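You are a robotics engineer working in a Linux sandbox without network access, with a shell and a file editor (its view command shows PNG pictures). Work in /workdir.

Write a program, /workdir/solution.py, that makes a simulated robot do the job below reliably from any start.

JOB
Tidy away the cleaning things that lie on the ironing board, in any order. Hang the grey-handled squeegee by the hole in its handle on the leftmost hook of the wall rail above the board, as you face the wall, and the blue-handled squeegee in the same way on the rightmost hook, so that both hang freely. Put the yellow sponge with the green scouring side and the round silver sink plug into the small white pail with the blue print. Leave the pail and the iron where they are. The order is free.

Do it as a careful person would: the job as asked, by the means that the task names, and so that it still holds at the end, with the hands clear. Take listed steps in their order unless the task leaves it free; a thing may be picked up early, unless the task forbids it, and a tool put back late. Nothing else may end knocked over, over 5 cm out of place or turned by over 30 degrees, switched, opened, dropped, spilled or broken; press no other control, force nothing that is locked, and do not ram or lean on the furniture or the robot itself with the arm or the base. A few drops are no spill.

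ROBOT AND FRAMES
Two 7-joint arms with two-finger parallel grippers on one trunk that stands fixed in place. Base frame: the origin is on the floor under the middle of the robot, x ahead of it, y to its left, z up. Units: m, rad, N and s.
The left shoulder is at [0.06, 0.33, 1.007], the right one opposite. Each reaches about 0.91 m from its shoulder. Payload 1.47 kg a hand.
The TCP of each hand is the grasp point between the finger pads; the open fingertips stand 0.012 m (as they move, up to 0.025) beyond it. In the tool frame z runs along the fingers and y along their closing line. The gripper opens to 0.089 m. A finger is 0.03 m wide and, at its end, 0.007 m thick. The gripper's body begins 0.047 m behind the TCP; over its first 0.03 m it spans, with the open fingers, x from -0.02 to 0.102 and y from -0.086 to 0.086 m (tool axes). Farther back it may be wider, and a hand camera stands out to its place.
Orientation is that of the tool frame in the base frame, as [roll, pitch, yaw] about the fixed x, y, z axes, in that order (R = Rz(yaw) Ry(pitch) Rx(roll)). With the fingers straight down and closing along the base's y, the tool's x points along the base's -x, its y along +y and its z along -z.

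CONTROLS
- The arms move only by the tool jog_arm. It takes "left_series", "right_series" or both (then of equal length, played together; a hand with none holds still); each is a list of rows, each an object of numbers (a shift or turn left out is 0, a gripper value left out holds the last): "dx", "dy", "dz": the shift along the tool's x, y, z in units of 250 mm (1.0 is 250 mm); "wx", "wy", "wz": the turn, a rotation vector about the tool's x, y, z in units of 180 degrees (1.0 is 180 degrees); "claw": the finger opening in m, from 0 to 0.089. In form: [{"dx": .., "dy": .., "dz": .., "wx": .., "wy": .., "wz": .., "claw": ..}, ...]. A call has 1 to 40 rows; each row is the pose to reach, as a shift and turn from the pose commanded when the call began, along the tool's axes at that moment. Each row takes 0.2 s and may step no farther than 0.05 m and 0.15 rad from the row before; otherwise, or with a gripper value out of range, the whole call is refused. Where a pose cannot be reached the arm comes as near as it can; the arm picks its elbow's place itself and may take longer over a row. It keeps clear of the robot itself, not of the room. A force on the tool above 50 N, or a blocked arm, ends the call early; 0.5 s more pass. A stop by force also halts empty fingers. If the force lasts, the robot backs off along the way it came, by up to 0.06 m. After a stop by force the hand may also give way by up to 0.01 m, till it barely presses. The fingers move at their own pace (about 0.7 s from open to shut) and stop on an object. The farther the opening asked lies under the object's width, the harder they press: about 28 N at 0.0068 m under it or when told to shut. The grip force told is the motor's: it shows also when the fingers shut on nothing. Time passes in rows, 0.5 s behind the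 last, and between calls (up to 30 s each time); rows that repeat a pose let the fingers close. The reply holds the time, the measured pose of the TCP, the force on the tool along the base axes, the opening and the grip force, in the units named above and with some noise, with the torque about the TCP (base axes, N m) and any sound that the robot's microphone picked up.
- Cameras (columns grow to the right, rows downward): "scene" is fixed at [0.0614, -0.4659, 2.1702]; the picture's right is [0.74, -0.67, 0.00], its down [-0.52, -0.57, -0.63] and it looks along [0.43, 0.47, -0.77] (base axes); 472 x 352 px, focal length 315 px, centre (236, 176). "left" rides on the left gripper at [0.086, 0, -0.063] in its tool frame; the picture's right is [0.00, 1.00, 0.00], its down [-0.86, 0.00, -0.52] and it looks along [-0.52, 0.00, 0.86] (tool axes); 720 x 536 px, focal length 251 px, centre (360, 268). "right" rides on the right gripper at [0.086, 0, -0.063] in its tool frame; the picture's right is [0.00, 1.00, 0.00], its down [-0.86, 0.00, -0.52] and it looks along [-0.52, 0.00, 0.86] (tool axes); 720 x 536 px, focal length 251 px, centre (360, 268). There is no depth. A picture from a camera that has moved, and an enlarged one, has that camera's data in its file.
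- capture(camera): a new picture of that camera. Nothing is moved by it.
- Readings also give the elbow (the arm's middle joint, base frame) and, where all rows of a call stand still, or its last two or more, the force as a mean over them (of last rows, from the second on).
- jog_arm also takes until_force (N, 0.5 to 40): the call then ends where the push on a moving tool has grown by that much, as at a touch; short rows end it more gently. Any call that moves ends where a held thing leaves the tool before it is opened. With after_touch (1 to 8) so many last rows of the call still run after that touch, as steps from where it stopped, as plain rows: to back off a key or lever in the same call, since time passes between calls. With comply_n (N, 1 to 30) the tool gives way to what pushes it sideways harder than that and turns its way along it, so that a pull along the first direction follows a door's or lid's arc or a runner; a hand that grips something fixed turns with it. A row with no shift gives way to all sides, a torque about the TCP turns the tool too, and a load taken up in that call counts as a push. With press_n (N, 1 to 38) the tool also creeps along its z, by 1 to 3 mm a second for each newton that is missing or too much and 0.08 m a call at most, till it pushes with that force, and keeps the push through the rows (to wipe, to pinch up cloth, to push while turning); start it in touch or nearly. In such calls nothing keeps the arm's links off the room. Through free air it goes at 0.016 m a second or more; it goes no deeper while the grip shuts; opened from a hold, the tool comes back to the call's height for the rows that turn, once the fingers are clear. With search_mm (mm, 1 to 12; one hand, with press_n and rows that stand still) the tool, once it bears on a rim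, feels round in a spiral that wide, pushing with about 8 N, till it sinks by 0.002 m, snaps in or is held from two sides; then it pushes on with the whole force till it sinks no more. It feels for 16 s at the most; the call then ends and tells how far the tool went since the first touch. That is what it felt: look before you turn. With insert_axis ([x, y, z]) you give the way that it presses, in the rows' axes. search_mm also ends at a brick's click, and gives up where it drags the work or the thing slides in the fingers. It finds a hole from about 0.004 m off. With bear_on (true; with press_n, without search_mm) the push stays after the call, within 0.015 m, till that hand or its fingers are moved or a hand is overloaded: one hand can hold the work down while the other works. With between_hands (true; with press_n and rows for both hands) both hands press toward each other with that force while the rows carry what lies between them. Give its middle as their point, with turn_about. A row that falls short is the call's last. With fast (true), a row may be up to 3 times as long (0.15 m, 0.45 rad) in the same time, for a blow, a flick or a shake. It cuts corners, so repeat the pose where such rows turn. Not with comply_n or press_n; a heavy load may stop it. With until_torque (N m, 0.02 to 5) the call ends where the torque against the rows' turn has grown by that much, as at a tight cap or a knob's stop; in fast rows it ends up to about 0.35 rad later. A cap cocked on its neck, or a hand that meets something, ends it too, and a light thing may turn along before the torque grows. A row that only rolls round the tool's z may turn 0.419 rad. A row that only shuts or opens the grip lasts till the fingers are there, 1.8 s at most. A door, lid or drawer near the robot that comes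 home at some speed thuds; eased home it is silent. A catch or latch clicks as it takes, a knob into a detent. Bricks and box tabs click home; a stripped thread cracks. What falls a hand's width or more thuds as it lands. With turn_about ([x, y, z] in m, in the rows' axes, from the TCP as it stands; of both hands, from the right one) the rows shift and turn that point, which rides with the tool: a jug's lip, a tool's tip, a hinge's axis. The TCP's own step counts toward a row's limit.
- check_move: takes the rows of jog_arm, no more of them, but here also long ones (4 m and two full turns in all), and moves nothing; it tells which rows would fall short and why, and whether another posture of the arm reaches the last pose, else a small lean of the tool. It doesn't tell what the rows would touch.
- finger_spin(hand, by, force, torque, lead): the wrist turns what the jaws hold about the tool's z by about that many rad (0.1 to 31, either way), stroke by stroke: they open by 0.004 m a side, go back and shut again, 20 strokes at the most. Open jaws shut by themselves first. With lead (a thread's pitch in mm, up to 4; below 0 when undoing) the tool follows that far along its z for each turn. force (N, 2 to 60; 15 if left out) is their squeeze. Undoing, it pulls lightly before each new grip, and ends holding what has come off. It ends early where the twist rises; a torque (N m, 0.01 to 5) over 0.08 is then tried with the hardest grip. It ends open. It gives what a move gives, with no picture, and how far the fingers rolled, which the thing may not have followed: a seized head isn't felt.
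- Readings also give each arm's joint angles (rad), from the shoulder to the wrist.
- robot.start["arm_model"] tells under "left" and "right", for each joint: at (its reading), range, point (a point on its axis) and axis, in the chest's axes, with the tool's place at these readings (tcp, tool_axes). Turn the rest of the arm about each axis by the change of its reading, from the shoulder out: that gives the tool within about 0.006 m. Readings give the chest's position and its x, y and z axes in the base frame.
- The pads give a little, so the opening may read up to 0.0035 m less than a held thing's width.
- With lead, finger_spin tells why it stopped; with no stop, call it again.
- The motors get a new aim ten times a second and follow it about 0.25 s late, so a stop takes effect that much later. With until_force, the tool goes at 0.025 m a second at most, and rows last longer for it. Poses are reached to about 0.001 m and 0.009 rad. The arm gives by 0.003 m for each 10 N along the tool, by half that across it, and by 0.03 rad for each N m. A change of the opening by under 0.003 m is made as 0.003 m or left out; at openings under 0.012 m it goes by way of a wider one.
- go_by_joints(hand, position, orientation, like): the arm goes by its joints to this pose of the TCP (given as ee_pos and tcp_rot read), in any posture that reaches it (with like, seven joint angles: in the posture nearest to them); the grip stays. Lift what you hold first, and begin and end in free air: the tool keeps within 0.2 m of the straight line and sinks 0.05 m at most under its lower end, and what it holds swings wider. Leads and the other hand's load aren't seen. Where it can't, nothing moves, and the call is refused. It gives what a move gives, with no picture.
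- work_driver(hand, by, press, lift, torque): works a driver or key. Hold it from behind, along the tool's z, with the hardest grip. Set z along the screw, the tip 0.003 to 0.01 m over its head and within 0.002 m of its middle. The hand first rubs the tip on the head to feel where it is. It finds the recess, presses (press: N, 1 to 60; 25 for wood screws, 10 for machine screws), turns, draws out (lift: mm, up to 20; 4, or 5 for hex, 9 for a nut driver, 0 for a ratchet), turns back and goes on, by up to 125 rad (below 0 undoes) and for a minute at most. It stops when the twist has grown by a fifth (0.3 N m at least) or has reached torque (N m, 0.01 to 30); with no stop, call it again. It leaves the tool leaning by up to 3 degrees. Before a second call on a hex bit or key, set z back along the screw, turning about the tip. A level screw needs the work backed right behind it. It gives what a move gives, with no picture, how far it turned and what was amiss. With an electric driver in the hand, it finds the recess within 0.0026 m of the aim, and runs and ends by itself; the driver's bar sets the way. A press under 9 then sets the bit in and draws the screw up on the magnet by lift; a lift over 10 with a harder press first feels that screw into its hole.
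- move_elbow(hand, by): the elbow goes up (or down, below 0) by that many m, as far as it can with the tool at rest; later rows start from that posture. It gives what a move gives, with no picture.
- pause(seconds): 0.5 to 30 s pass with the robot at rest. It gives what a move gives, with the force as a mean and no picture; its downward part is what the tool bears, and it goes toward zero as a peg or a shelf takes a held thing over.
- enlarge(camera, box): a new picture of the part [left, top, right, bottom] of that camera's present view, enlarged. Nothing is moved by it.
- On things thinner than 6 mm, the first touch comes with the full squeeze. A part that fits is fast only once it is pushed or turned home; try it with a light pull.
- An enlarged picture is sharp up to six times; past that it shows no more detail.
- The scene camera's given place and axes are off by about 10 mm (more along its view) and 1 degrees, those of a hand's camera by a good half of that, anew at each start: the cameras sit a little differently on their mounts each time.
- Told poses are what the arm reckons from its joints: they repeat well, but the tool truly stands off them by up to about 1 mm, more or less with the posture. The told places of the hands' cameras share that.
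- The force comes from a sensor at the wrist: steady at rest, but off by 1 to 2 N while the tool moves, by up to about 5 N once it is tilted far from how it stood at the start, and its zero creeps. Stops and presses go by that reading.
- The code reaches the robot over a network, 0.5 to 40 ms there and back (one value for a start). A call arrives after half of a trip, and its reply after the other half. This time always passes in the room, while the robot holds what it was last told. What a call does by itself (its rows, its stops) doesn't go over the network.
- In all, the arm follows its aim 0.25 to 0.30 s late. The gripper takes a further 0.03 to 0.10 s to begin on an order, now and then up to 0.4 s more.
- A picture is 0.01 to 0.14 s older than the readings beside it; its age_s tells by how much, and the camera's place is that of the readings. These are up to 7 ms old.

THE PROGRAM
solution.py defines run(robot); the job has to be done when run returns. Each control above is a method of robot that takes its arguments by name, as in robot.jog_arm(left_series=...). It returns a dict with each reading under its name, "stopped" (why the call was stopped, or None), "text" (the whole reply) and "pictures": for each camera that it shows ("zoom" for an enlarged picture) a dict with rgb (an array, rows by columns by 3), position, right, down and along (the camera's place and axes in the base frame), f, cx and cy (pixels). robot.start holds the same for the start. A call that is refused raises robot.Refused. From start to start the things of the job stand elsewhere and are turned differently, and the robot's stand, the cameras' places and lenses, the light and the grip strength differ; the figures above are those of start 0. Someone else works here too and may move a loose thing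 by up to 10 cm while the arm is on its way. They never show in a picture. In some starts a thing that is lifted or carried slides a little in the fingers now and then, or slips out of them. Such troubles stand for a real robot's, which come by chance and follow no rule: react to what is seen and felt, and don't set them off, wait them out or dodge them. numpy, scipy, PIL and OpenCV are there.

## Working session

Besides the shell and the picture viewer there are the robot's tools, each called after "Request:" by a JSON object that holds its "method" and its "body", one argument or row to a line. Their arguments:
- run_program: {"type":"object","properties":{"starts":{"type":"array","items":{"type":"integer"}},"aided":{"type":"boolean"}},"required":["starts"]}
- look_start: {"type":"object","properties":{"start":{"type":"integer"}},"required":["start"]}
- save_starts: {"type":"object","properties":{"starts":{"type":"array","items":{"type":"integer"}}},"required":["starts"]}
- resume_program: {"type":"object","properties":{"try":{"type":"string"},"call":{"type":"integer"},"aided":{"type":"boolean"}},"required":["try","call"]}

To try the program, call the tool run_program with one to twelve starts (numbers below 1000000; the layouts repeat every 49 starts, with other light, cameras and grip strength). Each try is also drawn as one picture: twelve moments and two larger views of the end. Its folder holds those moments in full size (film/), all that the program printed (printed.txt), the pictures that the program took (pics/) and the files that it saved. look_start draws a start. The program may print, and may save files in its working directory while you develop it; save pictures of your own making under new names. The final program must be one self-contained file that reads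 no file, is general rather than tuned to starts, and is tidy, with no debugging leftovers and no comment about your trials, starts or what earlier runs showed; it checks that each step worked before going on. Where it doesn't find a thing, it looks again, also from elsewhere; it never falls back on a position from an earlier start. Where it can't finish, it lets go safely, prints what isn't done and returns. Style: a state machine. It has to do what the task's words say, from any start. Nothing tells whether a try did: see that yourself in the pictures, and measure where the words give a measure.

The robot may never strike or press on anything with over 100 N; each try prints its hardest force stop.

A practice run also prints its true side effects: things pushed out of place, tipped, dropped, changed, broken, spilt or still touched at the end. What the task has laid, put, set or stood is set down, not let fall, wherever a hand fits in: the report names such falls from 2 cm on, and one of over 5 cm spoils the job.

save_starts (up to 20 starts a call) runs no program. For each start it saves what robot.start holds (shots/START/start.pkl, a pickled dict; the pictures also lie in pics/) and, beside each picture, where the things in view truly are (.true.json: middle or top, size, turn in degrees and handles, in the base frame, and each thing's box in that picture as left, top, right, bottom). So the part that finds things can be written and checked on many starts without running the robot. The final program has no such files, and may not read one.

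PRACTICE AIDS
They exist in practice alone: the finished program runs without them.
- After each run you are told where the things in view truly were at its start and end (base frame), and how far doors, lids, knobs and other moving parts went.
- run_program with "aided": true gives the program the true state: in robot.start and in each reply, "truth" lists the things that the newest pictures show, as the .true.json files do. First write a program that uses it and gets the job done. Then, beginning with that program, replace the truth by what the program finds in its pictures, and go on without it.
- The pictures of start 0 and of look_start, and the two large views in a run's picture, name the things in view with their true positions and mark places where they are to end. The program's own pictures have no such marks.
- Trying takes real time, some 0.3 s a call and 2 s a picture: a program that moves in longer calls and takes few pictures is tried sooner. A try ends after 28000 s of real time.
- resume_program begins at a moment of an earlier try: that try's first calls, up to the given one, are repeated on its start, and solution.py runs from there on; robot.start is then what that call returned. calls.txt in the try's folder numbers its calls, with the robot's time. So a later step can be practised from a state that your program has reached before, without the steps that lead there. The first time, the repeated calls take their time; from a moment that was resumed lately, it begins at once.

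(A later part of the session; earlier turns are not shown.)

```bash
cd /workdir && grep -v "found\|view" runs/026_start6/log.txt | sed -n '/> sight_hook/,/> choose/p' | cut -c1-150 | head -48; grep -h JOINT runs/026*/log.txt | cut -c1-220
```

```text
> sight_hook t=264 call 178
  # handle [ -1.1  -1.4   2.3   0.7 -16.4  -9.2] 0.36
  # Style(entry=20, spin=0, last=82, cost=0.48) [-0.253 -0.675  0.227  1.756  0.15   0.696  0.012]
  # hook [0.5903 0.2008 1.5551] [ 0.4 -0.7  0.3] 0.31
> thread t=275 call 190
  # handle [ 0.6 -0.1 -0.1  4.4  2.6 -3. ] 0.4
  # handle [ 0.4  0.  -0.6  3.7  5.7 -4.3] 0.4
  # thread 0 [-0.4 -0.4 -0. ] [0. 0. 0.] [-0.48 -0.32  0.58  1.15 -0.03  1.02  0.22]
  # thread 1 [-1.7 -0.6  1. ] [0. 0. 0.] [-0.49 -0.28  0.62  1.08 -0.05  1.1   0.23]
  # thread 2 [-1.9 -0.6  0.6] [0. 0. 0.] [-0.5  -0.27  0.63  1.06 -0.06  1.12  0.23]
  # handle [ -0.5   0.    2.3   3.8 -18.4   6.4] 0.4
  # thread 3 [-2.2 -0.6  0.1] [0. 0. 0.] [-0.5  -0.24  0.66  1.02 -0.08  1.17  0.24]
  # thread 4 [-0.2 -0.5 -0.2] [-0.3 -0.1 -0.1] [-0.5  -0.26  0.64  1.05 -0.07  1.15  0.24]
  # handle [  0.1   0.2   0.8  -2.2 -26.3   3.6] 0.38
  # thread 5 [-0.8 -0.4  0. ] [-0.3 -0.1 -0.1] [-0.47 -0.32  0.58  1.17 -0.01  1.05  0.21]
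  # thread 6 [-3.2 -0.3  0.8] [-0.3 -0.1 -0.1] [-0.43 -0.47  0.49  1.48  0.04  0.74  0.2 ]
  # thread 7 [-3.  -0.5  0. ] [-0.7 -0.1 -0.4] [-0.44 -0.56  0.49  1.7   0.08  0.47  0.18]
  # thread 8 [ 0.  -0.1  0.6] [-1.1 -0.2 -0.7] [-0.48 -0.61  0.52  1.89  0.08  0.13  0.22]
  # handle [ -0.4   0.9   0.8  -0.3 -12.    7.3] 0.39
  # thread 9 [-0.6  0.   0.2] [-1.1 -0.2 -0.7] [-0.59 -0.6   0.61  2.01  0.08 -0.18  0.27]
  # thread 10 [-1.  -0.5  0.5] [-1.1 -0.2 -0.7] [-0.72 -0.59  0.72  2.05  0.1  -0.37  0.3 ]
  # thread 11 [-0.2 -0.2  0.5] [-1.1 -0.2 -0.7] [-0.93 -0.57  0.9   2.06  0.18 -0.61  0.29]
  # thread 12 [-0.6 -0.2  0.6] [-1.1 -0.2 -0.7] [-1.17 -0.53  1.14  2.02  0.28 -0.83  0.26]
> test_hook t=314 call 229
  # pull -0.3
  # pull 0.3
  # pull 0.1
  # pull 0.5
  # pull 4.3
> let_go t=324 call 239
> check_hook t=327 call 241
  # hangs [ 0.2  0.1  0.6  4.1 26.7  4.8] 0.24
> choose t=329 call 243
> sight_hook t=366 call 266
  # handle [-0.6 -1.7  0.5  0.3 14.3 -8.3] 0.45
   JOINT refused [ 0.588 -0.382 -0.227  1.772 -1.71  -0.613  0.85 ] [ 0.449  -0.4849 -0.1189  1.8096 -1.3049 -0.2355  0.7385]
   JOINT refused [ 0.588 -0.382 -0.227  1.772 -1.71  -0.613  0.85 ] [ 0.3913 -0.4914 -0.0896  1.8169 -1.2262 -0.2472  0.6857]
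  # Style(entry=8, spin=0, last=82, cost=0.0) [-0.182 -0.74   0.274  1.915  0.005  0.466  0.175]
  # hook [ 0.5914 -0.3     1.5544] [ 1.4 -1.6 -0.4] 0.27
> thread t=380 call 280
  # handle [ 0.6  0.3 -0.5  1.6 -4.4 -0.9] 0.39
  # handle [-0.7 -0.2  1.5 -0.9 -8.7 -1.5] 0.37
  # thread 0 [ 0.4  0.3 -0.2] [0. 0. 0.] [-0.05 -0.19  0.12  0.95 -0.04  1.23  0.05]
  # thread 1 [ 0.  -0.1 -0.3] [0. 0. 0.] [-0.05 -0.14  0.13  0.85 -0.05  1.31  0.06]
  # thread 2 [ 0.2 -0.   0.2] [0. 0. 0.] [-0.05 -0.11  0.13  0.8  -0.06  1.35  0.06]
  # handle [ 0.6  0.3 -1.1  2.4 -0.9  2.6] 0.37
  # thread 3 [-0.   0.2 -0.2] [0. 0. 0.] [-0.04 -0.09  0.14  0.76 -0.07  1.39  0.06]
  # thread 4 [-0.1  0.1  0.4] [0. 0. 0.] [-0.05 -0.11  0.13  0.8  -0.06  1.37  0.06]
   JOINT off 0.06 dt 1.2 [ 0.19  -1.22  -0.138  2.63  -0.522  1.545  2.065] [ 0.2438 -1.5894 -0.1342  2.8041 -0.5313  1.4616  1.9265] [ 0.208 -1.592 -0.126  2.81  -0.508  1.443  1.897]
   JOINT off 0.08 dt 2.1 [ 0.208 -1.592 -0.126  2.81  -0.508  1.443  1.897] [ 0.1874 -1.566  -0.1192  2.7723 -1.1186  1.1439  1.9134] [ 0.138 -1.564 -0.117  2.777 -1.089  1.103  1.887]
   JOINT off 0.08 dt 1.4 [ 0.155 -1.538 -0.113  2.731 -1.719  0.834  1.923] [ 0.1462 -1.5141 -0.1055  2.6968 -2.3397  0.5458  1.9462] [ 0.197 -1.52  -0.11   2.707 -2.328  0.588  1.902]
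   JOINT off 0.17 dt 1.9 [ 1.229  0.272 -0.635  1.766  0.637  0.625  0.482] [ 1.3631  0.1624 -0.6757  1.6983  0.6196  0.6601  0.4416] [ 1.271  0.15  -0.574  1.705  0.592  0.648  0.459]
   JOINT off 0.08 dt 1.9 [ 1.271  0.15  -0.574  1.705  0.592  0.648  0.459] [ 1.3863  0.3907 -0.6368  1.4476  0.3755  0.8359  0.7546] [ 1.349  0.377 -0.588  1.456  0.347  0.824  0.771]
   JOINT off 0.07 dt 1.2 [ 1.349  0.377 -0.588  1.456  0.347  0.824  0.771] [ 1.5015  0.6313 -0.6995  1.1901  0.1589  1.0237  1.0502] [ 1.473  0.623 -0.653  1.183  0.126  1.028  1.065]
   JOINT off 0.06 dt 2.1 [ 1.616  0.866 -0.756  0.942 -0.063  1.204  1.346] [ 1.6186  0.7691 -1.0227  0.9488  0.0461  1.2248  1.3476] [ 1.604  0.759 -0.983  0.944  0.01   1.227  1.365]
   JOINT off 0.13 dt 2.6 [ 1.614  0.658 -1.26   0.955  0.129  1.244  1.356] [ 1.4516  0.7014 -1.0759  0.9655  0.4509  1.2991  0.3431] [ 1.426  0.663 -0.986  0.979  0.367  1.276  0.374]
   JOINT off 0.14 dt 1.9 [ 1.426  0.663 -0.986  0.979  0.367  1.276  0.374] [ 1.282   0.7305 -0.8624  0.9753  0.7466  1.3526 -0.6631] [ 1.241  0.702 -0.764  0.981  0.672  1.328 -0.641]
   JOINT off 0.17 dt 1.9 [ 1.241  0.702 -0.764  0.981  0.672  1.328 -0.641] [ 1.1124  0.7596 -0.6489  0.9851  1.0423  1.406  -1.6693] [ 1.061  0.731 -0.532  0.995  0.958  1.365 -1.653]
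   JOINT off 0.06 dt 1.4 [ 0.939  0.6   -0.234  1.044  0.798  1.075 -1.557] [ 1.0098  0.4886 -0.2162  1.2686  0.4297  0.9162 -1.2598] [ 0.983  0.485 -0.178  1.267  0.405  0.916 -1.248]
   JOINT off 0.05 dt 1.2 [ 0.983  0.485 -0.178  1.267  0.405  0.916 -1.248] [ 1.0883  0.3789 -0.2128  1.4931  0.0724  0.7635 -0.9661] [ 1.063  0.372 -0.18   1.501  0.056  0.756 -0.958]
   JOINT off 0.11 dt 1.3 [ 1.063  0.372 -0.18   1.501  0.056  0.756 -0.958] [ 1.1668  0.2691 -0.2094  1.7177 -0.285   0.6108 -0.6725] [ 1.223  0.272 -0.274  1.717 -0.246  0.609 -0.702]
   JOINT off 0.10 dt 1.1 [ 0.99   0.335 -0.325  1.497  0.049  0.831 -0.571] [ 0.7913  0.4034 -0.4218  1.2761  0.3512  1.0531 -0.4413] [ 0.745  0.398 -0.358  1.274  0.323  1.052 -0.429]
   JOINT off 0.07 dt 1.6 [ 0.745  0.398 -0.358  1.274  0.323  1.052 -0.429] [ 1.0635  0.2872 -0.2487  1.4244  0.035   0.9628  0.0566] [ 1.098  0.288 -0.291  1.428  0.056  0.962  0.045]
   JOINT off 0.07 dt 2.0 [ 1.134 -1.237 -0.656  2.34  -0.319  1.916 -1.606] [ 1.2491 -1.0373 -0.6934  2.2409 -0.3021  1.8615 -0.9971] [ 1.21  -1.009 -0.681  2.243 -0.286  1.85  -1.031]
   JOINT off 0.10 dt 1.5 [ 1.21  -1.009 -0.681  2.243 -0.286  1.85  -1.031] [ 1.3641 -0.8375 -0.7307  2.1418 -0.2852  1.807  -0.3881] [ 1.307 -0.801 -0.705  2.145 -0.26   1.792 -0.426]
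   JOINT off 0.14 dt 1.4 [ 1.307 -0.801 -0.705  2.145 -0.26   1.792 -0.426] [ 1.4792 -0.6378 -0.7681  2.0427 -0.2683  1.7526  0.2208] [ 1.4   -0.599 -0.726  2.047 -0.234  1.735  0.173]
   JOINT off 0.14 dt 1.0 [ 1.4   -0.599 -0.726  2.047 -0.234  1.735  0.173] [ 1.6485 -0.6843 -0.9634  1.9335 -0.5146  1.6445  0.4589] [ 1.574 -0.625 -0.941  1.941 -0.461  1.611  0.403]
   JOINT off 0.06 dt 1.1 [ 1.574 -0.625 -0.941  1.941 -0.461  1.611  0.403] [ 1.8177 -0.7308 -1.1587  1.8243 -0.7608  1.5365  0.6969] [ 1.799 -0.698 -1.166  1.824 -0.731  1.518  0.679]
   JOINT off 0.10 dt 1.0 [ 1.799 -0.698 -1.166  1.824 -0.731  1.518  0.679] [ 1.987  -0.7773 -1.354   1.7151 -1.0071  1.4284  0.935 ] [ 1.967 -0.723 -1.379  1.724 -0.956  1.388  0.915]
   JOINT off 0.17 dt 1.8 [ 1.963 -0.723 -1.375  1.728 -0.955  1.386  0.915] [ 1.8165 -0.4263 -1.2321  1.9553 -0.9659  1.344   1.6082] [ 1.735 -0.351 -1.197  1.967 -0.901  1.283  1.571]
   JOINT off 0.16 dt 1.2 [ 1.735 -0.351 -1.197  1.967 -0.901  1.283  1.571] [ 1.4691 -0.207  -1.0253  1.9809 -0.7516  1.1727  1.4814] [ 1.377 -0.18  -0.949  1.983 -0.723  1.155  1.459]
   JOINT off 0.14 dt 1.7 [ 1.307 -0.166 -0.888  1.986 -0.705  1.143  1.449] [ 1.3248 -0.1053 -0.8454  1.8954 -0.3689  1.2555  0.5814] [ 1.403 -0.117 -0.916  1.895 -0.382  1.258  0.586]
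   JOINT off 0.21 dt 1.8 [ 1.403 -0.117 -0.916  1.895 -0.382  1.258  0.586] [ 1.3426 -0.0446 -0.8027  1.8048 -0.0327  1.3679 -0.2863] [ 1.463 -0.049 -0.918  1.803 -0.04   1.37  -0.284]
   JOINT off 0.15 dt 0.7 [ 1.463 -0.049 -0.918  1.803 -0.04   1.37  -0.284] [ 1.5504 -0.058  -1.0006  1.8046 -0.0498  1.3686 -0.2726] [ 1.463 -0.049 -0.918  1.803 -0.04   1.37  -0.283]
   JOINT off 0.26 dt 1.2 [ 1.463 -0.049 -0.918  1.803 -0.04   1.37  -0.283] [ 1.1325 -0.0373 -0.5992  1.8049 -0.0215  1.3677 -0.2952] [ 1.278 -0.04  -0.742  1.803 -0.028  1.37  -0.291]
   JOINT off 0.17 dt 1.1 [ 1.278 -0.04  -0.742  1.803 -0.028  1.37  -0.291] [ 1.6058 -0.0952 -1.034   1.8027 -0.0883  1.374  -0.2426] [ 1.508 -0.082 -0.944  1.803 -0.072  1.374 -0.257]
   JOINT off 0.15 dt 1.1 [ 1.508 -0.082 -0.944  1.803 -0.072  1.374 -0.257] [ 1.2559 -0.0652 -0.7048  1.8037 -0.0504  1.3718 -0.2735] [ 1.342 -0.072 -0.787  1.803 -0.056  1.374 -0.267]
   JOINT off 0.10 dt 1.0 [ 1.342 -0.072 -0.787  1.803 -0.056  1.374 -0.267] [ 1.5969 -0.1586 -0.9868  1.7997 -0.1473  1.3894 -0.1951] [ 1.539 -0.143 -0.937  1.798 -0.131  1.391 -0.208]
   JOINT off 0.13 dt 1.0 [ 1.539 -0.143 -0.937  1.798 -0.131  1.391 -0.208] [ 1.8517 -0.2452 -1.1866  1.7964 -0.2386  1.4047 -0.1232] [ 1.78  -0.204 -1.143  1.794 -0.195  1.4   -0.157]
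   JOINT off 0.09 dt 1.1 [ 1.78  -0.204 -1.143  1.794 -0.195  1.4   -0.157] [ 2.1066 -0.3318 -1.3864  1.793  -0.3299  1.4201 -0.0512] [ 2.075 -0.283 -1.384  1.796 -0.283  1.407 -0.087]
   JOINT off 0.14 dt 1.6 [ 1.934 -0.281 -1.676  1.649 -0.284  1.257  0.009] [ 1.7351 -0.254  -1.3771  1.8125 -0.5294  1.223   0.7527] [ 1.672 -0.192 -1.351  1.819 -0.464  1.194  0.707]
   JOINT off 0.12 dt 1.7 [ 1.672 -0.192 -1.351  1.819 -0.464  1.194  0.707] [ 1.5362 -0.227  -1.0782  1.9761 -0.7748  1.189   1.4963] [ 1.468 -0.204 -1.025  1.979 -0.747  1.171  1.482]
   JOINT off 0.14 dt 1.4 [ 1.468 -0.204 -1.026  1.979 -0.747  1.171  1.48 ] [ 1.3049  0.022  -1.0531  1.7687 -0.3117  1.2483  0.9109] [ 1.382  0.024 -1.133  1.768 -0.309  1.248  0.906]
   JOINT off 0.10 dt 1.4 [ 1.129  0.243 -1.063  1.557  0.115  1.325  0.347] [ 0.9788  0.4741 -1.1072  1.348   0.5588  1.4029 -0.2272] [ 0.948  0.445 -1.044  1.353  0.51   1.386 -0.206]
   JOINT off 0.11 dt 1.4 [ 0.948  0.445 -1.044  1.353  0.51   1.386 -0.206] [ 0.8158  0.7001 -1.1343  1.1377  0.9941  1.4803 -0.7963] [ 0.792  0.667 -1.061  1.145  0.934  1.45  -0.78 ]
   JOINT off 0.13 dt 1.4 [ 0.792  0.667 -1.061  1.145  0.934  1.45  -0.78 ] [ 0.6527  0.9262 -1.1614  0.9273  1.4294  1.5576 -1.3654] [ 0.635  0.888 -1.07   0.934  1.347  1.515 -1.363]
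   JOINT off 0.07 dt 3.0 [ 0.637  0.881 -1.056  0.939  1.332  1.503 -1.354] [ 0.7788  0.6525 -0.9564  1.2124  1.2497  1.5774 -1.5114] [ 0.801  0.67  -1.004  1.213  1.279  1.597 -1.513]
   JOINT off 0.11 dt 1.0 [ 0.801  0.67  -1.004  1.213  1.279  1.597 -1.513] [ 0.9206  0.424  -0.8569  1.4857  1.1673  1.6517 -1.6688] [ 0.97   0.44  -0.925  1.494  1.196  1.669 -1.679]
   JOINT off 0.08 dt 1.9 [ 0.97   0.44  -0.925  1.494  1.196  1.669 -1.679] [ 0.7825  0.1636 -0.7835  1.693   0.8747  1.6612 -1.8411] [ 0.747  0.15  -0.737  1.702  0.864  1.644 -1.834]
   JOINT off 0.09 dt 1.1 [ 0.747  0.15  -0.737  1.702  0.864  1.644 -1.834] [ 0.6445 -0.0969 -0.71    1.9003  0.5821  1.6707 -2.0135] [ 0.696 -0.103 -0.756  1.902  0.578  1.667 -2.009]
   JOINT off 0.07 dt 1.6 [ 0.627 -0.496 -0.559  2.136  0.115  1.824 -1.363] [ 0.8065 -0.6546 -0.5222  2.1638 -0.0781  1.9548 -0.5079] [ 0.766 -0.646 -0.496  2.166 -0.068  1.951 -0.525]
   JOINT off 0.15 dt 1.6 [ 0.941 -0.799 -0.457  2.194 -0.26   2.086  0.321] [ 1.1189 -0.9561 -0.4144  2.2205 -0.4511  2.2236  1.1802] [ 1.026 -0.929 -0.375  2.231 -0.442  2.189  1.112]
   JOINT off 0.15 dt 1.3 [ 1.026 -0.929 -0.375  2.231 -0.442  2.189  1.112] [ 1.1159 -0.7724 -0.3006  2.3862 -0.7343  1.9772  1.6648] [ 1.023 -0.756 -0.246  2.393 -0.71   1.936  1.623]
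   JOINT off 0.09 dt 2.0 [ 1.14  -0.59  -0.204  2.552 -1.023  1.745  2.157] [ 1.0832 -0.3917 -0.2809  2.1121 -1.0905  1.4697  1.7148] [ 1.136 -0.4   -0.319  2.112 -1.108  1.485  1.726]
   JOINT off 0.07 dt 1.3 [ 1.136 -0.4   -0.319  2.112 -1.108  1.485  1.726] [ 1.0265 -0.1934 -0.3577  1.6723 -1.1581  1.1944  1.2726] [ 0.984 -0.192 -0.323  1.676 -1.15   1.185  1.271]
   JOINT off 0.12 dt 2.0 [ 0.984 -0.192 -0.323  1.676 -1.15   1.185  1.271] [ 0.9697  0.0049 -0.4346  1.2324 -1.2256  0.9191  0.8305] [ 0.901  0.005 -0.365  1.23  -1.227  0.922  0.831]
   JOINT off 0.05 dt 2.1 [ 0.934 -0.475 -0.291  1.66  -1.396  1.005  0.827] [ 0.9185 -0.3332 -0.292   1.6108 -1.3026  0.9689  0.8075] [ 0.949 -0.34  -0.312  1.613 -1.321  0.983  0.813]
   JOINT off 0.17 dt 1.1 [ 0.949 -0.34  -0.312  1.613 -1.321  0.983  0.813] [ 1.0425 -0.1171 -0.4916  1.3516 -1.156   0.9845  0.7502] [ 0.939 -0.119 -0.405  1.356 -1.14   0.969  0.744]
   JOINT off 0.13 dt 1.8 [ 0.939 -0.119 -0.405  1.356 -1.14   0.969  0.744] [ 0.9916  0.0888 -0.4868  1.0898 -1.0452  1.0165  0.7018] [ 0.925  0.084 -0.408  1.093 -1.059  1.023  0.709]
   JOINT off 0.44 dt 2.5 [ 1.229 -0.066 -0.801  1.098 -0.846  1.08   0.41 ] [ 1.2464 -0.2218 -0.6936  1.4433 -0.8733  1.2515  0.8292] [ 1.211 -0.07  -0.796  1.127 -0.834  1.068  0.468]
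   JOINT off 0.38 dt 2.5 [ 1.213 -0.072 -0.792  1.131 -0.841  1.066  0.473] [ 1.2391  0.1217 -0.7079  1.4041 -0.7797  1.0291  0.9969] [ 1.183 -0.03  -0.768  1.148 -0.904  1.059  0.675]
   JOINT off 0.45 dt 2.4 [ 1.183 -0.033 -0.768  1.148 -0.897  1.058  0.665] [ 1.1965 -0.1938 -0.6585  1.4817 -0.9074  1.2272  1.0157] [ 1.171 -0.035 -0.761  1.147 -0.874  1.054  0.672]
   JOINT off 0.38 dt 2.4 [ 1.171 -0.037 -0.759  1.148 -0.878  1.052  0.675] [ 1.2235  0.1403 -0.698   1.4128 -0.7956  1.0208  1.0965] [ 1.152 -0.01  -0.74   1.152 -0.911  1.047  0.796]
   JOINT off 0.46 dt 2.4 [ 1.152 -0.012 -0.74   1.152 -0.908  1.047  0.792] [ 1.1777 -0.1789 -0.6405  1.4845 -0.9168  1.2211  1.1123] [ 1.134 -0.012 -0.735  1.145 -0.866  1.051  0.775]
   JOINT off 0.34 dt 2.4 [ 1.136 -0.016 -0.73   1.152 -0.881  1.047  0.791] [ 1.1431  0.1525 -0.6563  1.4106 -0.8033  0.9917  1.1331] [ 1.089  0.04  -0.728  1.152 -0.871  1.012  0.908]
   JOINT off 0.49 dt 2.3 [ 1.091  0.04  -0.726  1.154 -0.878  1.009  0.916] [ 1.2115 -0.1637 -0.6801  1.4806 -0.9161  1.2376  1.231 ] [ 1.084  0.019 -0.717  1.168 -0.866  1.004  0.904]
   JOINT off 0.08 dt 1.7 [ 0.986 -0.569 -0.559  1.389 -0.808  1.796 -0.543] [ 0.8984 -0.8321 -0.4993  1.4829 -0.7494  2.1478 -1.2246] [ 0.848 -0.815 -0.504  1.489 -0.717  2.122 -1.255]
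   JOINT off 0.07 dt 1.5 [ 1.136 -0.7   -0.475  1.957 -0.38   1.754 -1.922] [ 1.2127 -0.7032 -0.4502  2.1849 -0.4085  1.4786 -1.212 ] [ 1.173 -0.689 -0.429  2.185 -0.386  1.47  -1.234]
   JOINT off 0.08 dt 1.5 [ 1.173 -0.689 -0.429  2.185 -0.386  1.47  -1.234] [ 1.2921 -0.7038 -0.4268  2.4118 -0.4383  1.2054 -0.4986] [ 1.244 -0.691 -0.393  2.416 -0.412  1.194 -0.524]
   JOINT off 0.06 dt 1.4 [ 1.208 -0.686 -0.38   2.403 -0.361  1.204 -0.557] [ 1.0477 -0.8035 -0.7027  2.3771 -0.2455  1.2797 -1.0151] [ 1.018 -0.784 -0.686  2.377 -0.222  1.278 -1.038]
   JOINT off 0.08 dt 2.1 [ 0.737 -0.976 -0.62   2.285 -0.29   1.381 -1.225] [ 0.7633 -0.7667 -0.4796  2.2578 -0.3614  1.4583 -0.0609] [ 0.712 -0.752 -0.452  2.262 -0.333  1.443 -0.091]
   JOINT off 0.10 dt 2.0 [ 0.712 -0.752 -0.452  2.262 -0.333  1.443 -0.091] [ 0.7803 -0.5543 -0.3345  2.2321 -0.4298  1.5333  1.0961] [ 0.719 -0.545 -0.29   2.234 -0.408  1.522  1.073]
   JOINT off 0.11 dt 2.2 [ 0.719 -0.545 -0.29   2.234 -0.408  1.522  1.073] [ 0.7974 -0.3418 -0.1894  2.2065 -0.4983  1.6084  2.2532] [ 0.731 -0.339 -0.133  2.21  -0.485  1.599  2.239]
   JOINT off 0.07 dt 1.4 [ 0.668 -0.372 -0.208  2.187 -0.443  1.58   2.222] [ 0.7505 -0.4965 -0.1863  2.2651  0.048   1.1403  1.6605] [ 0.707 -0.49  -0.152  2.262  0.066  1.145  1.648]
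< truncated lines 115-213 >
...18  2.662 -0.672  1.717  2.248] [ 0.7388 -1.482  -0.1201  2.6762 -0.42    1.6709  1.9195] [ 0.656 -1.475 -0.101  2.683 -0.38   1.639  1.854]
   JOINT off 0.08 dt 1.1 [ 0.656 -1.475 -0.101  2.683 -0.38   1.639  1.854] [ 0.3707 -1.477  -0.0221  2.6904 -0.168   1.6248  1.5911] [ 0.316 -1.473 -0.009  2.691 -0.14   1.618  1.55 ]
   JOINT off 0.06 dt 1.7 [-0.552 -0.761  1.194  1.993  0.183  1.532  1.738] [-0.4019 -0.7291  0.9277  2.1137  0.3026  1.4655  0.8947] [-0.374 -0.705  0.913  2.115  0.283  1.459  0.909]
   JOINT off 0.07 dt 1.6 [-0.234 -0.686  0.651  2.236  0.408  1.391  0.063] [-0.0957 -0.6555  0.3942  2.3529  0.5301  1.3262 -0.772 ] [-0.054 -0.651  0.365  2.36   0.513  1.312 -0.754]
   JOINT off 0.05 dt 1.1 [ 0.251 -0.576 -0.021  2.176  0.267  1.637 -1.892] [ 0.3462 -0.3566 -0.1851  1.9731  0.2692  1.8258 -2.2132] [ 0.316 -0.353 -0.161  1.97   0.274  1.831 -2.225]
   JOINT off 0.18 dt 1.1 [ 0.316 -0.353 -0.161  1.97   0.274  1.831 -2.225] [ 0.4423 -0.1361 -0.3508  1.7684  0.2716  2.0154 -2.5356] [ 0.337 -0.134 -0.255  1.768  0.278  2.018 -2.546]
   JOINT off 0.09 dt 1.5 [ 1.557 -0.517 -1.154  1.785  0.021  1.948 -2.145] [ 1.4984 -0.1812 -1.0864  1.668   0.3076  1.9241 -2.1789] [ 1.447 -0.169 -1.045  1.67   0.316  1.925 -2.19 ]
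   JOINT off 0.09 dt 1.3 [ 1.438  0.155 -1.018  1.548  0.593  1.902 -2.213] [ 1.3191 -0.0725 -0.8004  1.3911  0.3134  2.0359 -2.3934] [ 1.271 -0.079 -0.75   1.398  0.312  2.03  -2.393]
   JOINT off 0.13 dt 1.8 [ 2.323 -0.703 -1.276  1.689 -0.258  2.044 -1.131] [ 2.262  -0.8118 -1.0789  1.8798 -0.4168  2.0475 -0.1245] [ 2.208 -0.742 -1.082  1.885 -0.38   2.021 -0.188]
   JOINT off 0.19 dt 1.9 [ 2.208 -0.742 -1.082  1.885 -0.38   2.021 -0.188] [ 2.187  -0.8906 -0.8903  2.0717 -0.5587  2.0423  0.8577] [ 2.087 -0.81  -0.867  2.084 -0.517  1.986  0.778]
   JOINT off 0.07 dt 1.4 [ 2.087 -0.81  -0.867  2.084 -0.517  1.986  0.778] [ 1.9052 -0.8166 -0.6379  2.2203 -0.552   1.8352  1.3633] [ 1.944 -0.836 -0.654  2.217 -0.569  1.854  1.391]
   JOINT off 0.13 dt 1.3 [ 1.944 -0.836 -0.654  2.217 -0.569  1.854  1.391] [ 1.7235 -0.8231 -0.4087  2.3565 -0.587   1.6844  1.9486] [ 1.641 -0.796 -0.367  2.358 -0.552  1.653  1.906]
   JOINT off 0.15 dt 2.1 [ 1.641 -0.805 -0.367  2.363 -0.559  1.649  1.904] [ 1.556  -0.699  -0.5643  2.2035 -0.4172  1.7558  0.8198] [ 1.464 -0.667 -0.511  2.21  -0.382  1.73   0.775]
   JOINT off 0.11 dt 2.1 [ 1.464 -0.667 -0.511  2.21  -0.382  1.73   0.775] [ 1.3414 -0.5291 -0.6905  2.0479 -0.2298  1.8473 -0.3358] [ 1.274 -0.503 -0.648  2.049 -0.208  1.84  -0.37 ]
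   JOINT off 0.07 dt 1.9 [ 1.274 -0.503 -0.648  2.049 -0.208  1.84  -0.37 ] [ 1.2187 -0.3912 -0.8699  1.8858 -0.0777  1.9647 -1.4466] [ 1.176 -0.372 -0.843  1.885 -0.065  1.963 -1.463]
   JOINT off 0.06 dt 1.2 [ 1.185 -0.026 -0.798  1.655  0.415  1.929 -2.243] [ 1.0437 -0.2737 -0.7218  1.6419  0.1532  2.0447 -2.1991] [ 1.007 -0.269 -0.698  1.644  0.162  2.044 -2.208]
   JOINT off 0.08 dt 1.8 [ 1.487  0.051 -0.801  1.672  0.267  1.616 -1.229] [ 1.5698  0.052  -0.6303  1.7221  0.0387  1.3486 -0.2435] [ 1.614  0.051 -0.675  1.726  0.038  1.347 -0.248]
   JOINT off 0.12 dt 1.9 [ 1.614  0.051 -0.675  1.726  0.038  1.347 -0.248] [ 1.6783  0.0524 -0.4829  1.7732 -0.1925  1.0814  0.7433] [ 1.744  0.059 -0.55   1.766 -0.187  1.087  0.74 ]
   JOINT off 0.09 dt 1.5 [ 1.651  0.052 -0.461  1.773 -0.19   1.079  0.738] [ 1.4729  0.0963 -0.6153  1.7353 -0.0565  1.0316  0.3642] [ 1.421  0.093 -0.56   1.735 -0.061  1.031  0.367]
   JOINT off 0.07 dt 1.2 [ 1.346  0.093 -0.48   1.731 -0.072  1.033  0.375] [ 1.3092  0.1135 -0.5357  1.701   0.0514  1.0587  0.1289] [ 1.272  0.108 -0.497  1.705  0.047  1.054  0.131]
   JOINT off 0.13 dt 1.9 [ 1.272  0.108 -0.497  1.705  0.047  1.054  0.131] [ 1.2292  0.203  -0.6243  1.6248  0.3869  1.2934 -0.8918] [ 1.161  0.192 -0.545  1.627  0.365  1.285 -0.876]
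   JOINT off 0.13 dt 1.8 [ 1.161  0.192 -0.545  1.627  0.365  1.285 -0.876] [ 1.1493  0.2926 -0.7128  1.5487  0.7223  1.5282 -1.9124] [ 1.084  0.281 -0.63   1.546  0.7    1.518 -1.901]
   JOINT off 0.11 dt 1.3 [ 0.661 -0.253  0.194  2.039  0.264  1.059 -0.569] [ 0.6725  0.0333  0.1789  1.7176  0.0623  1.0837 -0.2196] [ 0.613  0.037  0.239  1.714  0.059  1.089 -0.218]
   JOINT off 0.06 dt 1.7 [ 0.593  0.031  0.255  1.719  0.061  1.087 -0.222] [ 0.5182  0.1309  0.1944  1.6443  0.2905  1.2545 -1.0068] [ 0.487  0.131  0.229  1.644  0.284  1.255 -1.002]
   JOINT off 0.07 dt 1.4 [ 0.438  0.232  0.138  1.569  0.522  1.422 -1.794] [ 0.4012  0.0489  0.1098  1.748   0.3537  1.3989 -1.1755] [ 0.44   0.047  0.068  1.749  0.36   1.401 -1.176]
   JOINT off 0.05 dt 1.4 [ 0.44   0.047  0.068  1.749  0.36   1.401 -1.176] [ 0.3643 -0.1342  0.0817  1.9269  0.1853  1.3758 -0.557 ] [ 0.394 -0.131  0.052  1.923  0.182  1.379 -0.553]
   JOINT off 0.07 dt 1.5 [ 0.394 -0.131  0.052  1.923  0.182  1.379 -0.553] [ 0.3275 -0.3174  0.0535  2.1059  0.017   1.3527  0.0615] [ 0.288 -0.318  0.086  2.105  0.03   1.354  0.049]
   JOINT off 0.07 dt 2.5 [ 0.274 -0.353  0.115  2.08   0.061  1.382  0.166] [ 0.3637 -0.3081  0.2931  2.0836  0.0895  1.3529  1.6712] [ 0.325 -0.311  0.325  2.084  0.105  1.353  1.655]
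   JOINT off 0.05 dt 2.0 [ 0.339 -0.337  0.326  1.909  0.248  1.562  1.232] [ 0.2685 -0.2928  0.2451  2.0064  0.4651  1.5622  0.1241] [ 0.3   -0.293  0.22   2.011  0.457  1.557  0.129]
   JOINT off 0.07 dt 2.0 [ 0.3   -0.293  0.22   2.011  0.457  1.557  0.129] [ 0.1901 -0.2521  0.1715  2.1056  0.6824  1.5602 -0.9845] [ 0.232 -0.246  0.136  2.101  0.672  1.559 -0.976]
   JOINT off 0.13 dt 2.0 [ 0.232 -0.246  0.136  2.101  0.672  1.559 -0.976] [ 0.1117 -0.2114  0.0979  2.2049  0.8998  1.5582 -2.0932] [ 0.187 -0.209  0.028  2.206  0.892  1.546 -2.086]
   JOINT off 0.06 dt 1.9 [ 0.606 -1.014 -0.496  1.606 -0.625  2.384 -2.075] [ 0.7515 -0.9645 -0.4953  1.7869 -0.6087  2.2386 -0.9534] [ 0.712 -0.946 -0.497  1.791 -0.593  2.218 -0.984]
   JOINT off 0.11 dt 2.0 [ 0.712 -0.946 -0.497  1.791 -0.593  2.218 -0.984] [ 0.897  -0.9151 -0.4946  1.9678 -0.5923  2.0932  0.1683] [ 0.827 -0.89  -0.478  1.976 -0.571  2.059  0.129]
   JOINT off 0.17 dt 2.0 [ 1.012 -0.853 -0.483  2.152 -0.565  1.934  1.271] [ 1.1879 -0.8161 -0.4932  2.3296 -0.5597  1.8023  2.4115] [ 1.084 -0.777 -0.438  2.335 -0.518  1.763  2.354]
   JOINT off 0.14 dt 2.8 [ 0.979 -0.761 -0.382  2.347 -0.494  1.73   2.283] [ 0.7946 -0.8776 -0.4343  2.2177 -0.5444  1.7808  1.6501] [ 0.709 -0.848 -0.398  2.224 -0.51   1.747  1.607]
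   JOINT off 0.07 dt 1.9 [ 0.611 -0.997 -0.485  2.089 -0.595  1.833  1.019] [ 0.578  -0.8946 -0.5821  2.1196 -0.4534  1.7578  0.0349] [ 0.532 -0.878 -0.567  2.128 -0.433  1.738  0.01 ]
   JOINT off 0.05 dt 1.8 [ 0.532 -0.878 -0.567  2.128 -0.433  1.738  0.01 ] [ 0.5457 -0.795  -0.6776  2.1508 -0.3121  1.684  -0.9474] [ 0.517 -0.78  -0.661  2.154 -0.298  1.677 -0.962]
   JOINT off 0.07 dt 1.9 [ 1.054 -0.702 -0.497  1.73  -0.349  2.025 -2.639] [ 0.9832 -0.6016 -0.3295  1.9018 -0.2496  1.7258 -2.0178] [ 0.941 -0.592 -0.307  1.901 -0.232  1.723 -2.037]
   JOINT off 0.05 dt 1.4 [ 0.686 -0.695 -0.581  2.347  0.375  1.353 -1.075] [ 0.9751 -0.7292 -0.6541  2.2089  0.4164  1.4274 -0.4575] [ 0.944 -0.716 -0.637  2.208  0.435  1.435 -0.473]
   JOINT off 0.08 dt 1.4 [ 0.944 -0.716 -0.637  2.208  0.435  1.435 -0.473] [ 1.2472 -0.7569 -0.7157  2.0678  0.4656  1.5076  0.1483] [ 1.203 -0.733 -0.696  2.066  0.494  1.524  0.12 ]
   JOINT off 0.09 dt 1.5 [ 1.203 -0.733 -0.696  2.066  0.494  1.524  0.12 ] [ 1.5193 -0.7845 -0.7772  1.9268  0.5147  1.5879  0.754 ] [ 1.47  -0.747 -0.764  1.92   0.55   1.613  0.724]
   JOINT off 0.09 dt 1.4 [ 1.47  -0.747 -0.764  1.92   0.55   1.613  0.724] [ 1.4878 -0.6008 -0.7148  1.9655  0.1855  1.6339  1.327 ] [ 1.436 -0.576 -0.691  1.965  0.215  1.641  1.299]
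   JOINT off 0.17 dt 1.4 [ 1.436 -0.576 -0.691  1.965  0.215  1.641  1.299] [ 1.4564 -0.4171 -0.6523  2.0042 -0.1437  1.6799  1.8999] [ 1.353 -0.387 -0.578  2.005 -0.113  1.676  1.866]
   JOINT off 0.12 dt 1.2 [ 1.353 -0.387 -0.578  2.005 -0.113  1.676  1.866] [ 1.047  -0.3999 -0.308   2.0166 -0.1086  1.6586  1.8943] [ 0.977 -0.393 -0.255  2.018 -0.091  1.655  1.873]
   JOINT off 1.02 dt 1.7 [ 0.051 -1.339  0.503  2.656  0.209  1.276  1.461] [ 0.2307 -1.6285  0.3344  2.8572  0.3059  1.1759  1.2775] [ 0.827 -1.494  0.091  2.857 -0.319  1.178  1.841]
   JOINT off 0.06 dt 1.1 [ 0.827 -1.494  0.091  2.857 -0.319  1.178  1.841] [ 0.5928 -1.5037  0.2826  2.8095 -0.1423  1.0735  1.7588] [ 0.562 -1.517  0.291  2.813 -0.106  1.068  1.724]
   JOINT off 0.18 dt 1.0 [ 0.562 -1.517  0.291  2.813 -0.106  1.068  1.724] [ 0.3586 -1.5135  0.4743  2.7619  0.0343  0.969   1.6767] [ 0.45  -1.464  0.435  2.758 -0.091  0.974  1.778]
   JOINT off 0.10 dt 1.1 [ 0.248 -1.536  0.412  2.78   0.244  1.117  1.44 ] [ 0.0534 -1.6889  0.3783  2.8429  0.4718  1.2457  1.1215] [ 0.112 -1.672  0.363  2.85   0.422  1.22   1.169]
   JOINT off 0.05 dt 1.7 [ 0.105 -1.599  0.293  2.801  0.862  1.068  0.3  ] [ 0.0594 -1.5358  0.2339  2.7496  1.3305  0.9455 -0.5873] [ 0.091 -1.527  0.23   2.751  1.312  0.92  -0.578]
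   JOINT off 0.07 dt 1.7 [ 0.033 -1.466  0.169  2.7    1.791  0.806 -1.473] [ 0.0068 -1.3997  0.1049  2.6492  2.2389  0.6711 -2.3435] [-0.038 -1.405  0.112  2.655  2.234  0.705 -2.309]
   JOINT off 1.17 dt 1.8 [-0.063 -1.278  0.367  2.567  1.768  0.328 -1.92 ] [-0.0567 -1.1396  0.6199  2.4763  1.3262 -0.0827 -1.5631] [ 0.602 -0.782  0.414  2.353  1.503 -0.668 -2.051]
   JOINT off 0.06 dt 1.3 [ 0.602 -0.782  0.414  2.353  1.503 -0.668 -2.051] [ 0.3882 -0.8914  0.4884  2.3861  1.136  -0.5931 -1.612 ] [ 0.421 -0.876  0.478  2.379  1.15  -0.616 -1.642]
   JOINT off 0.13 dt 1.1 [ 0.421 -0.876  0.478  2.379  1.15  -0.616 -1.642] [ 0.1744 -1.0008  0.5627  2.4193  0.7689 -0.5183 -1.1731] [ 0.232 -0.965  0.567  2.393  0.869 -0.55  -1.306]
   JOINT off 0.06 dt 1.8 [ 1.518 -0.894 -0.571  1.693 -0.539  2.182 -2.335] [ 1.4762 -0.9895 -0.498   1.8873 -0.4077  2.1509 -1.6226] [ 1.436 -0.972 -0.494  1.894 -0.396  2.135 -1.656]
   JOINT off 0.09 dt 1.7 [ 1.436 -0.972 -0.494  1.894 -0.396  2.135 -1.656] [ 1.2456 -1.0877 -0.4623  2.0893 -0.4363  1.966  -0.7955] [ 1.19  -1.066 -0.454  2.096 -0.415  1.944 -0.833]
   JOINT off 0.10 dt 1.6 [ 1.19  -1.066 -0.454  2.096 -0.415  1.944 -0.833] [ 1.0151 -1.1859 -0.4266  2.2913 -0.465   1.7811  0.0315] [ 0.951 -1.162 -0.415  2.297 -0.435  1.754 -0.014]
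   JOINT off 0.10 dt 1.7 [ 0.951 -1.162 -0.415  2.297 -0.435  1.754 -0.014] [ 0.7845 -1.284  -0.3908  2.4933 -0.4937  1.5963  0.8586] [ 0.724 -1.264 -0.377  2.501 -0.463  1.567  0.819]
   JOINT off 0.12 dt 1.7 [ 0.724 -1.264 -0.377  2.501 -0.463  1.567  0.819] [ 0.5539 -1.3822 -0.3551  2.6953 -0.5223  1.4114  1.6857] [ 0.482 -1.361 -0.33   2.704 -0.475  1.377  1.635]
   JOINT off 0.10 dt 1.3 [ 0.482 -1.361 -0.33   2.704 -0.475  1.377  1.635] [ 0.5239 -1.0817 -0.1739  2.5549 -0.459   1.4312  1.8294] [ 0.459 -1.072 -0.143  2.557 -0.419  1.407  1.791]
   JOINT off 0.10 dt 1.2 [ 0.459 -1.072 -0.143  2.557 -0.419  1.407  1.791] [ 0.5659 -0.8025 -0.0178  2.4058 -0.4431  1.4854  2.0238] [ 0.503 -0.798  0.021  2.405 -0.414  1.471  1.993]
   JOINT off 0.07 dt 2.5 [ 0.634 -0.244  0.307  2.107 -0.407  1.593  2.412] [ 0.7606 -0.4744  0.1129  2.1546 -0.2892  1.5144  1.7299] [ 0.717 -0.471  0.147  2.15  -0.276  1.513  1.717]
   JOINT off 0.06 dt 1.9 [ 0.717 -0.471  0.147  2.15  -0.276  1.513  1.717] [ 0.8186 -0.6001 -0.1497  2.2701 -0.1888  1.3903  0.7603] [ 0.852 -0.602 -0.175  2.269 -0.204  1.393  0.771]
   JOINT off 0.12 dt 1.1 [ 0.92   0.288 -0.51   1.246  0.49   2.103 -2.417] [ 0.9683  0.507  -0.4848  0.998   0.6016  2.1717 -2.4464] [ 0.922  0.496 -0.398  1.     0.564  2.157 -2.424]
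   JOINT off 0.08 dt 1.0 [ 0.922  0.492 -0.398  1.005  0.565  2.155 -2.423] [ 0.9781  0.2943 -0.3106  1.2861  0.457   1.9631 -2.3518] [ 0.941  0.29  -0.262  1.288  0.447  1.96  -2.34 ]
   JOINT off 0.06 dt 2.2 [ 1.049 -0.099 -0.096  1.847  0.244  1.58  -2.213] [ 1.0303  0.1503 -0.1487  1.5716  0.275   1.4049 -1.5116] [ 0.997  0.148 -0.113  1.571  0.271  1.403 -1.504]
   JOINT off 0.05 dt 1.2 [ 0.984  0.393 -0.161  1.304  0.286  1.22  -0.799] [ 0.8754  0.0481 -0.2473  1.3811  0.0625  1.5036 -1.1302] [ 0.845  0.049 -0.22   1.381  0.066  1.504 -1.133]
   JOINT off 0.09 dt 1.3 [ 0.845  0.049 -0.22   1.381  0.066  1.504 -1.133] [ 0.7668 -0.2968 -0.3337  1.4581 -0.161   1.7873 -1.4614] [ 0.712 -0.293 -0.298  1.457 -0.145  1.784 -1.477]
   JOINT off 0.05 dt 1.9 [ 0.777 -0.449 -0.131  1.644 -0.316  1.869 -2.313] [ 0.9069 -0.1824  0.0451  1.6584 -0.1663  1.6273 -2.3999] [ 0.939 -0.18   0.019  1.656 -0.175  1.63  -2.391]
   JOINT off 0.08 dt 1.8 [ 0.939 -0.18   0.019  1.656 -0.175  1.63  -2.391] [ 1.0282  0.0845  0.2295  1.6732 -0.0194  1.386  -2.4889] [ 1.073  0.082  0.182  1.672 -0.017  1.391 -2.496]
   JOINT off 0.11 dt 1.2 [ 0.857  0.447  0.017  1.117  0.129  1.419 -0.714] [ 0.7433  0.1046 -0.1182  1.2453 -0.0419  1.6349 -1.0949] [ 0.684  0.101 -0.056  1.25  -0.045  1.632 -1.089]
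   JOINT off 0.09 dt 1.1 [ 0.634 -0.262 -0.475  1.635  0.286  1.778 -2.351] [ 0.6306  0.0499 -0.5771  1.7555  0.4515  1.6803 -2.2429] [ 0.581  0.051 -0.529  1.754  0.452  1.682 -2.246]
   JOINT off 0.22 dt 1.9 [ 0.581  0.047 -0.527  1.758  0.449  1.679 -2.246] [ 0.8547  0.0255 -0.4424  1.5514  0.5464  1.5418 -2.4154] [ 0.731  0.024 -0.316  1.55   0.541  1.543 -2.412]
   JOINT off 0.08 dt 1.3 [ 0.731  0.024 -0.316  1.55   0.541  1.543 -2.412] [ 0.5774 -0.1681 -0.3017  1.6911  0.2765  1.4327 -1.9637] [ 0.621 -0.169 -0.346  1.688  0.274  1.435 -1.962]
   JOINT off 0.07 dt 2.9 [ 0.447 -0.44  -0.232  2.044 -0.269  1.436 -0.332] [ 0.5281 -0.5237 -0.2185  2.2522 -0.567   1.5563  0.8775] [ 0.483 -0.517 -0.185  2.253 -0.553  1.548  0.864]
   JOINT off 0.06 dt 2.1 [ 0.483 -0.517 -0.185  2.253 -0.553  1.548  0.864] [ 0.5803 -0.6055 -0.1841  2.4622 -0.8565  1.6733  2.074 ] [ 0.614 -0.606 -0.209  2.459 -0.864  1.688  2.084]
   JOINT off 0.07 dt 1.4 [-0.503 -0.885  0.304  2.08  -0.059  0.159 -0.618] [-0.3607 -0.9702  0.0637  1.9845 -0.185   0.639  -1.0986] [-0.323 -0.969  0.054  1.983 -0.236  0.646 -1.065]
   JOINT off 0.06 dt 1.6 [ 0.403 -0.923 -0.524  1.63  -0.555  2.281 -2.236] [ 0.4255 -0.7997 -0.5316  1.7438 -0.8258  1.7109 -1.673 ] [ 0.387 -0.78  -0.527  1.744 -0.801  1.691 -1.688]
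   JOINT off 0.06 dt 1.4 [ 0.471 -0.552 -0.546  1.969 -1.36   0.574 -0.55 ] [ 0.4932 -0.4297 -0.5543  2.085  -1.6381  0.0005  0.016 ] [ 0.463 -0.421 -0.531  2.079 -1.66  -0.009  0.049]
   JOINT off 0.08 dt 1.4 [ 0.463 -0.421 -0.531  2.079 -1.66  -0.009  0.049] [ 0.5157 -0.3064 -0.5619  2.1988 -1.9089 -0.5696  0.579 ] [ 0.468 -0.3   -0.524  2.201 -1.892 -0.583  0.571]
   JOINT refused [ 0.588 -0.382 -0.227  1.772 -1.71  -0.613  0.85 ] [ 0.449  -0.4849 -0.1189  1.8096 -1.3049 -0.2355  0.7385]
   JOINT refused [ 0.588 -0.382 -0.227  1.772 -1.71  -0.613  0.85 ] [ 0.3913 -0.4914 -0.0896  1.8169 -1.2262 -0.2472  0.6857]
```

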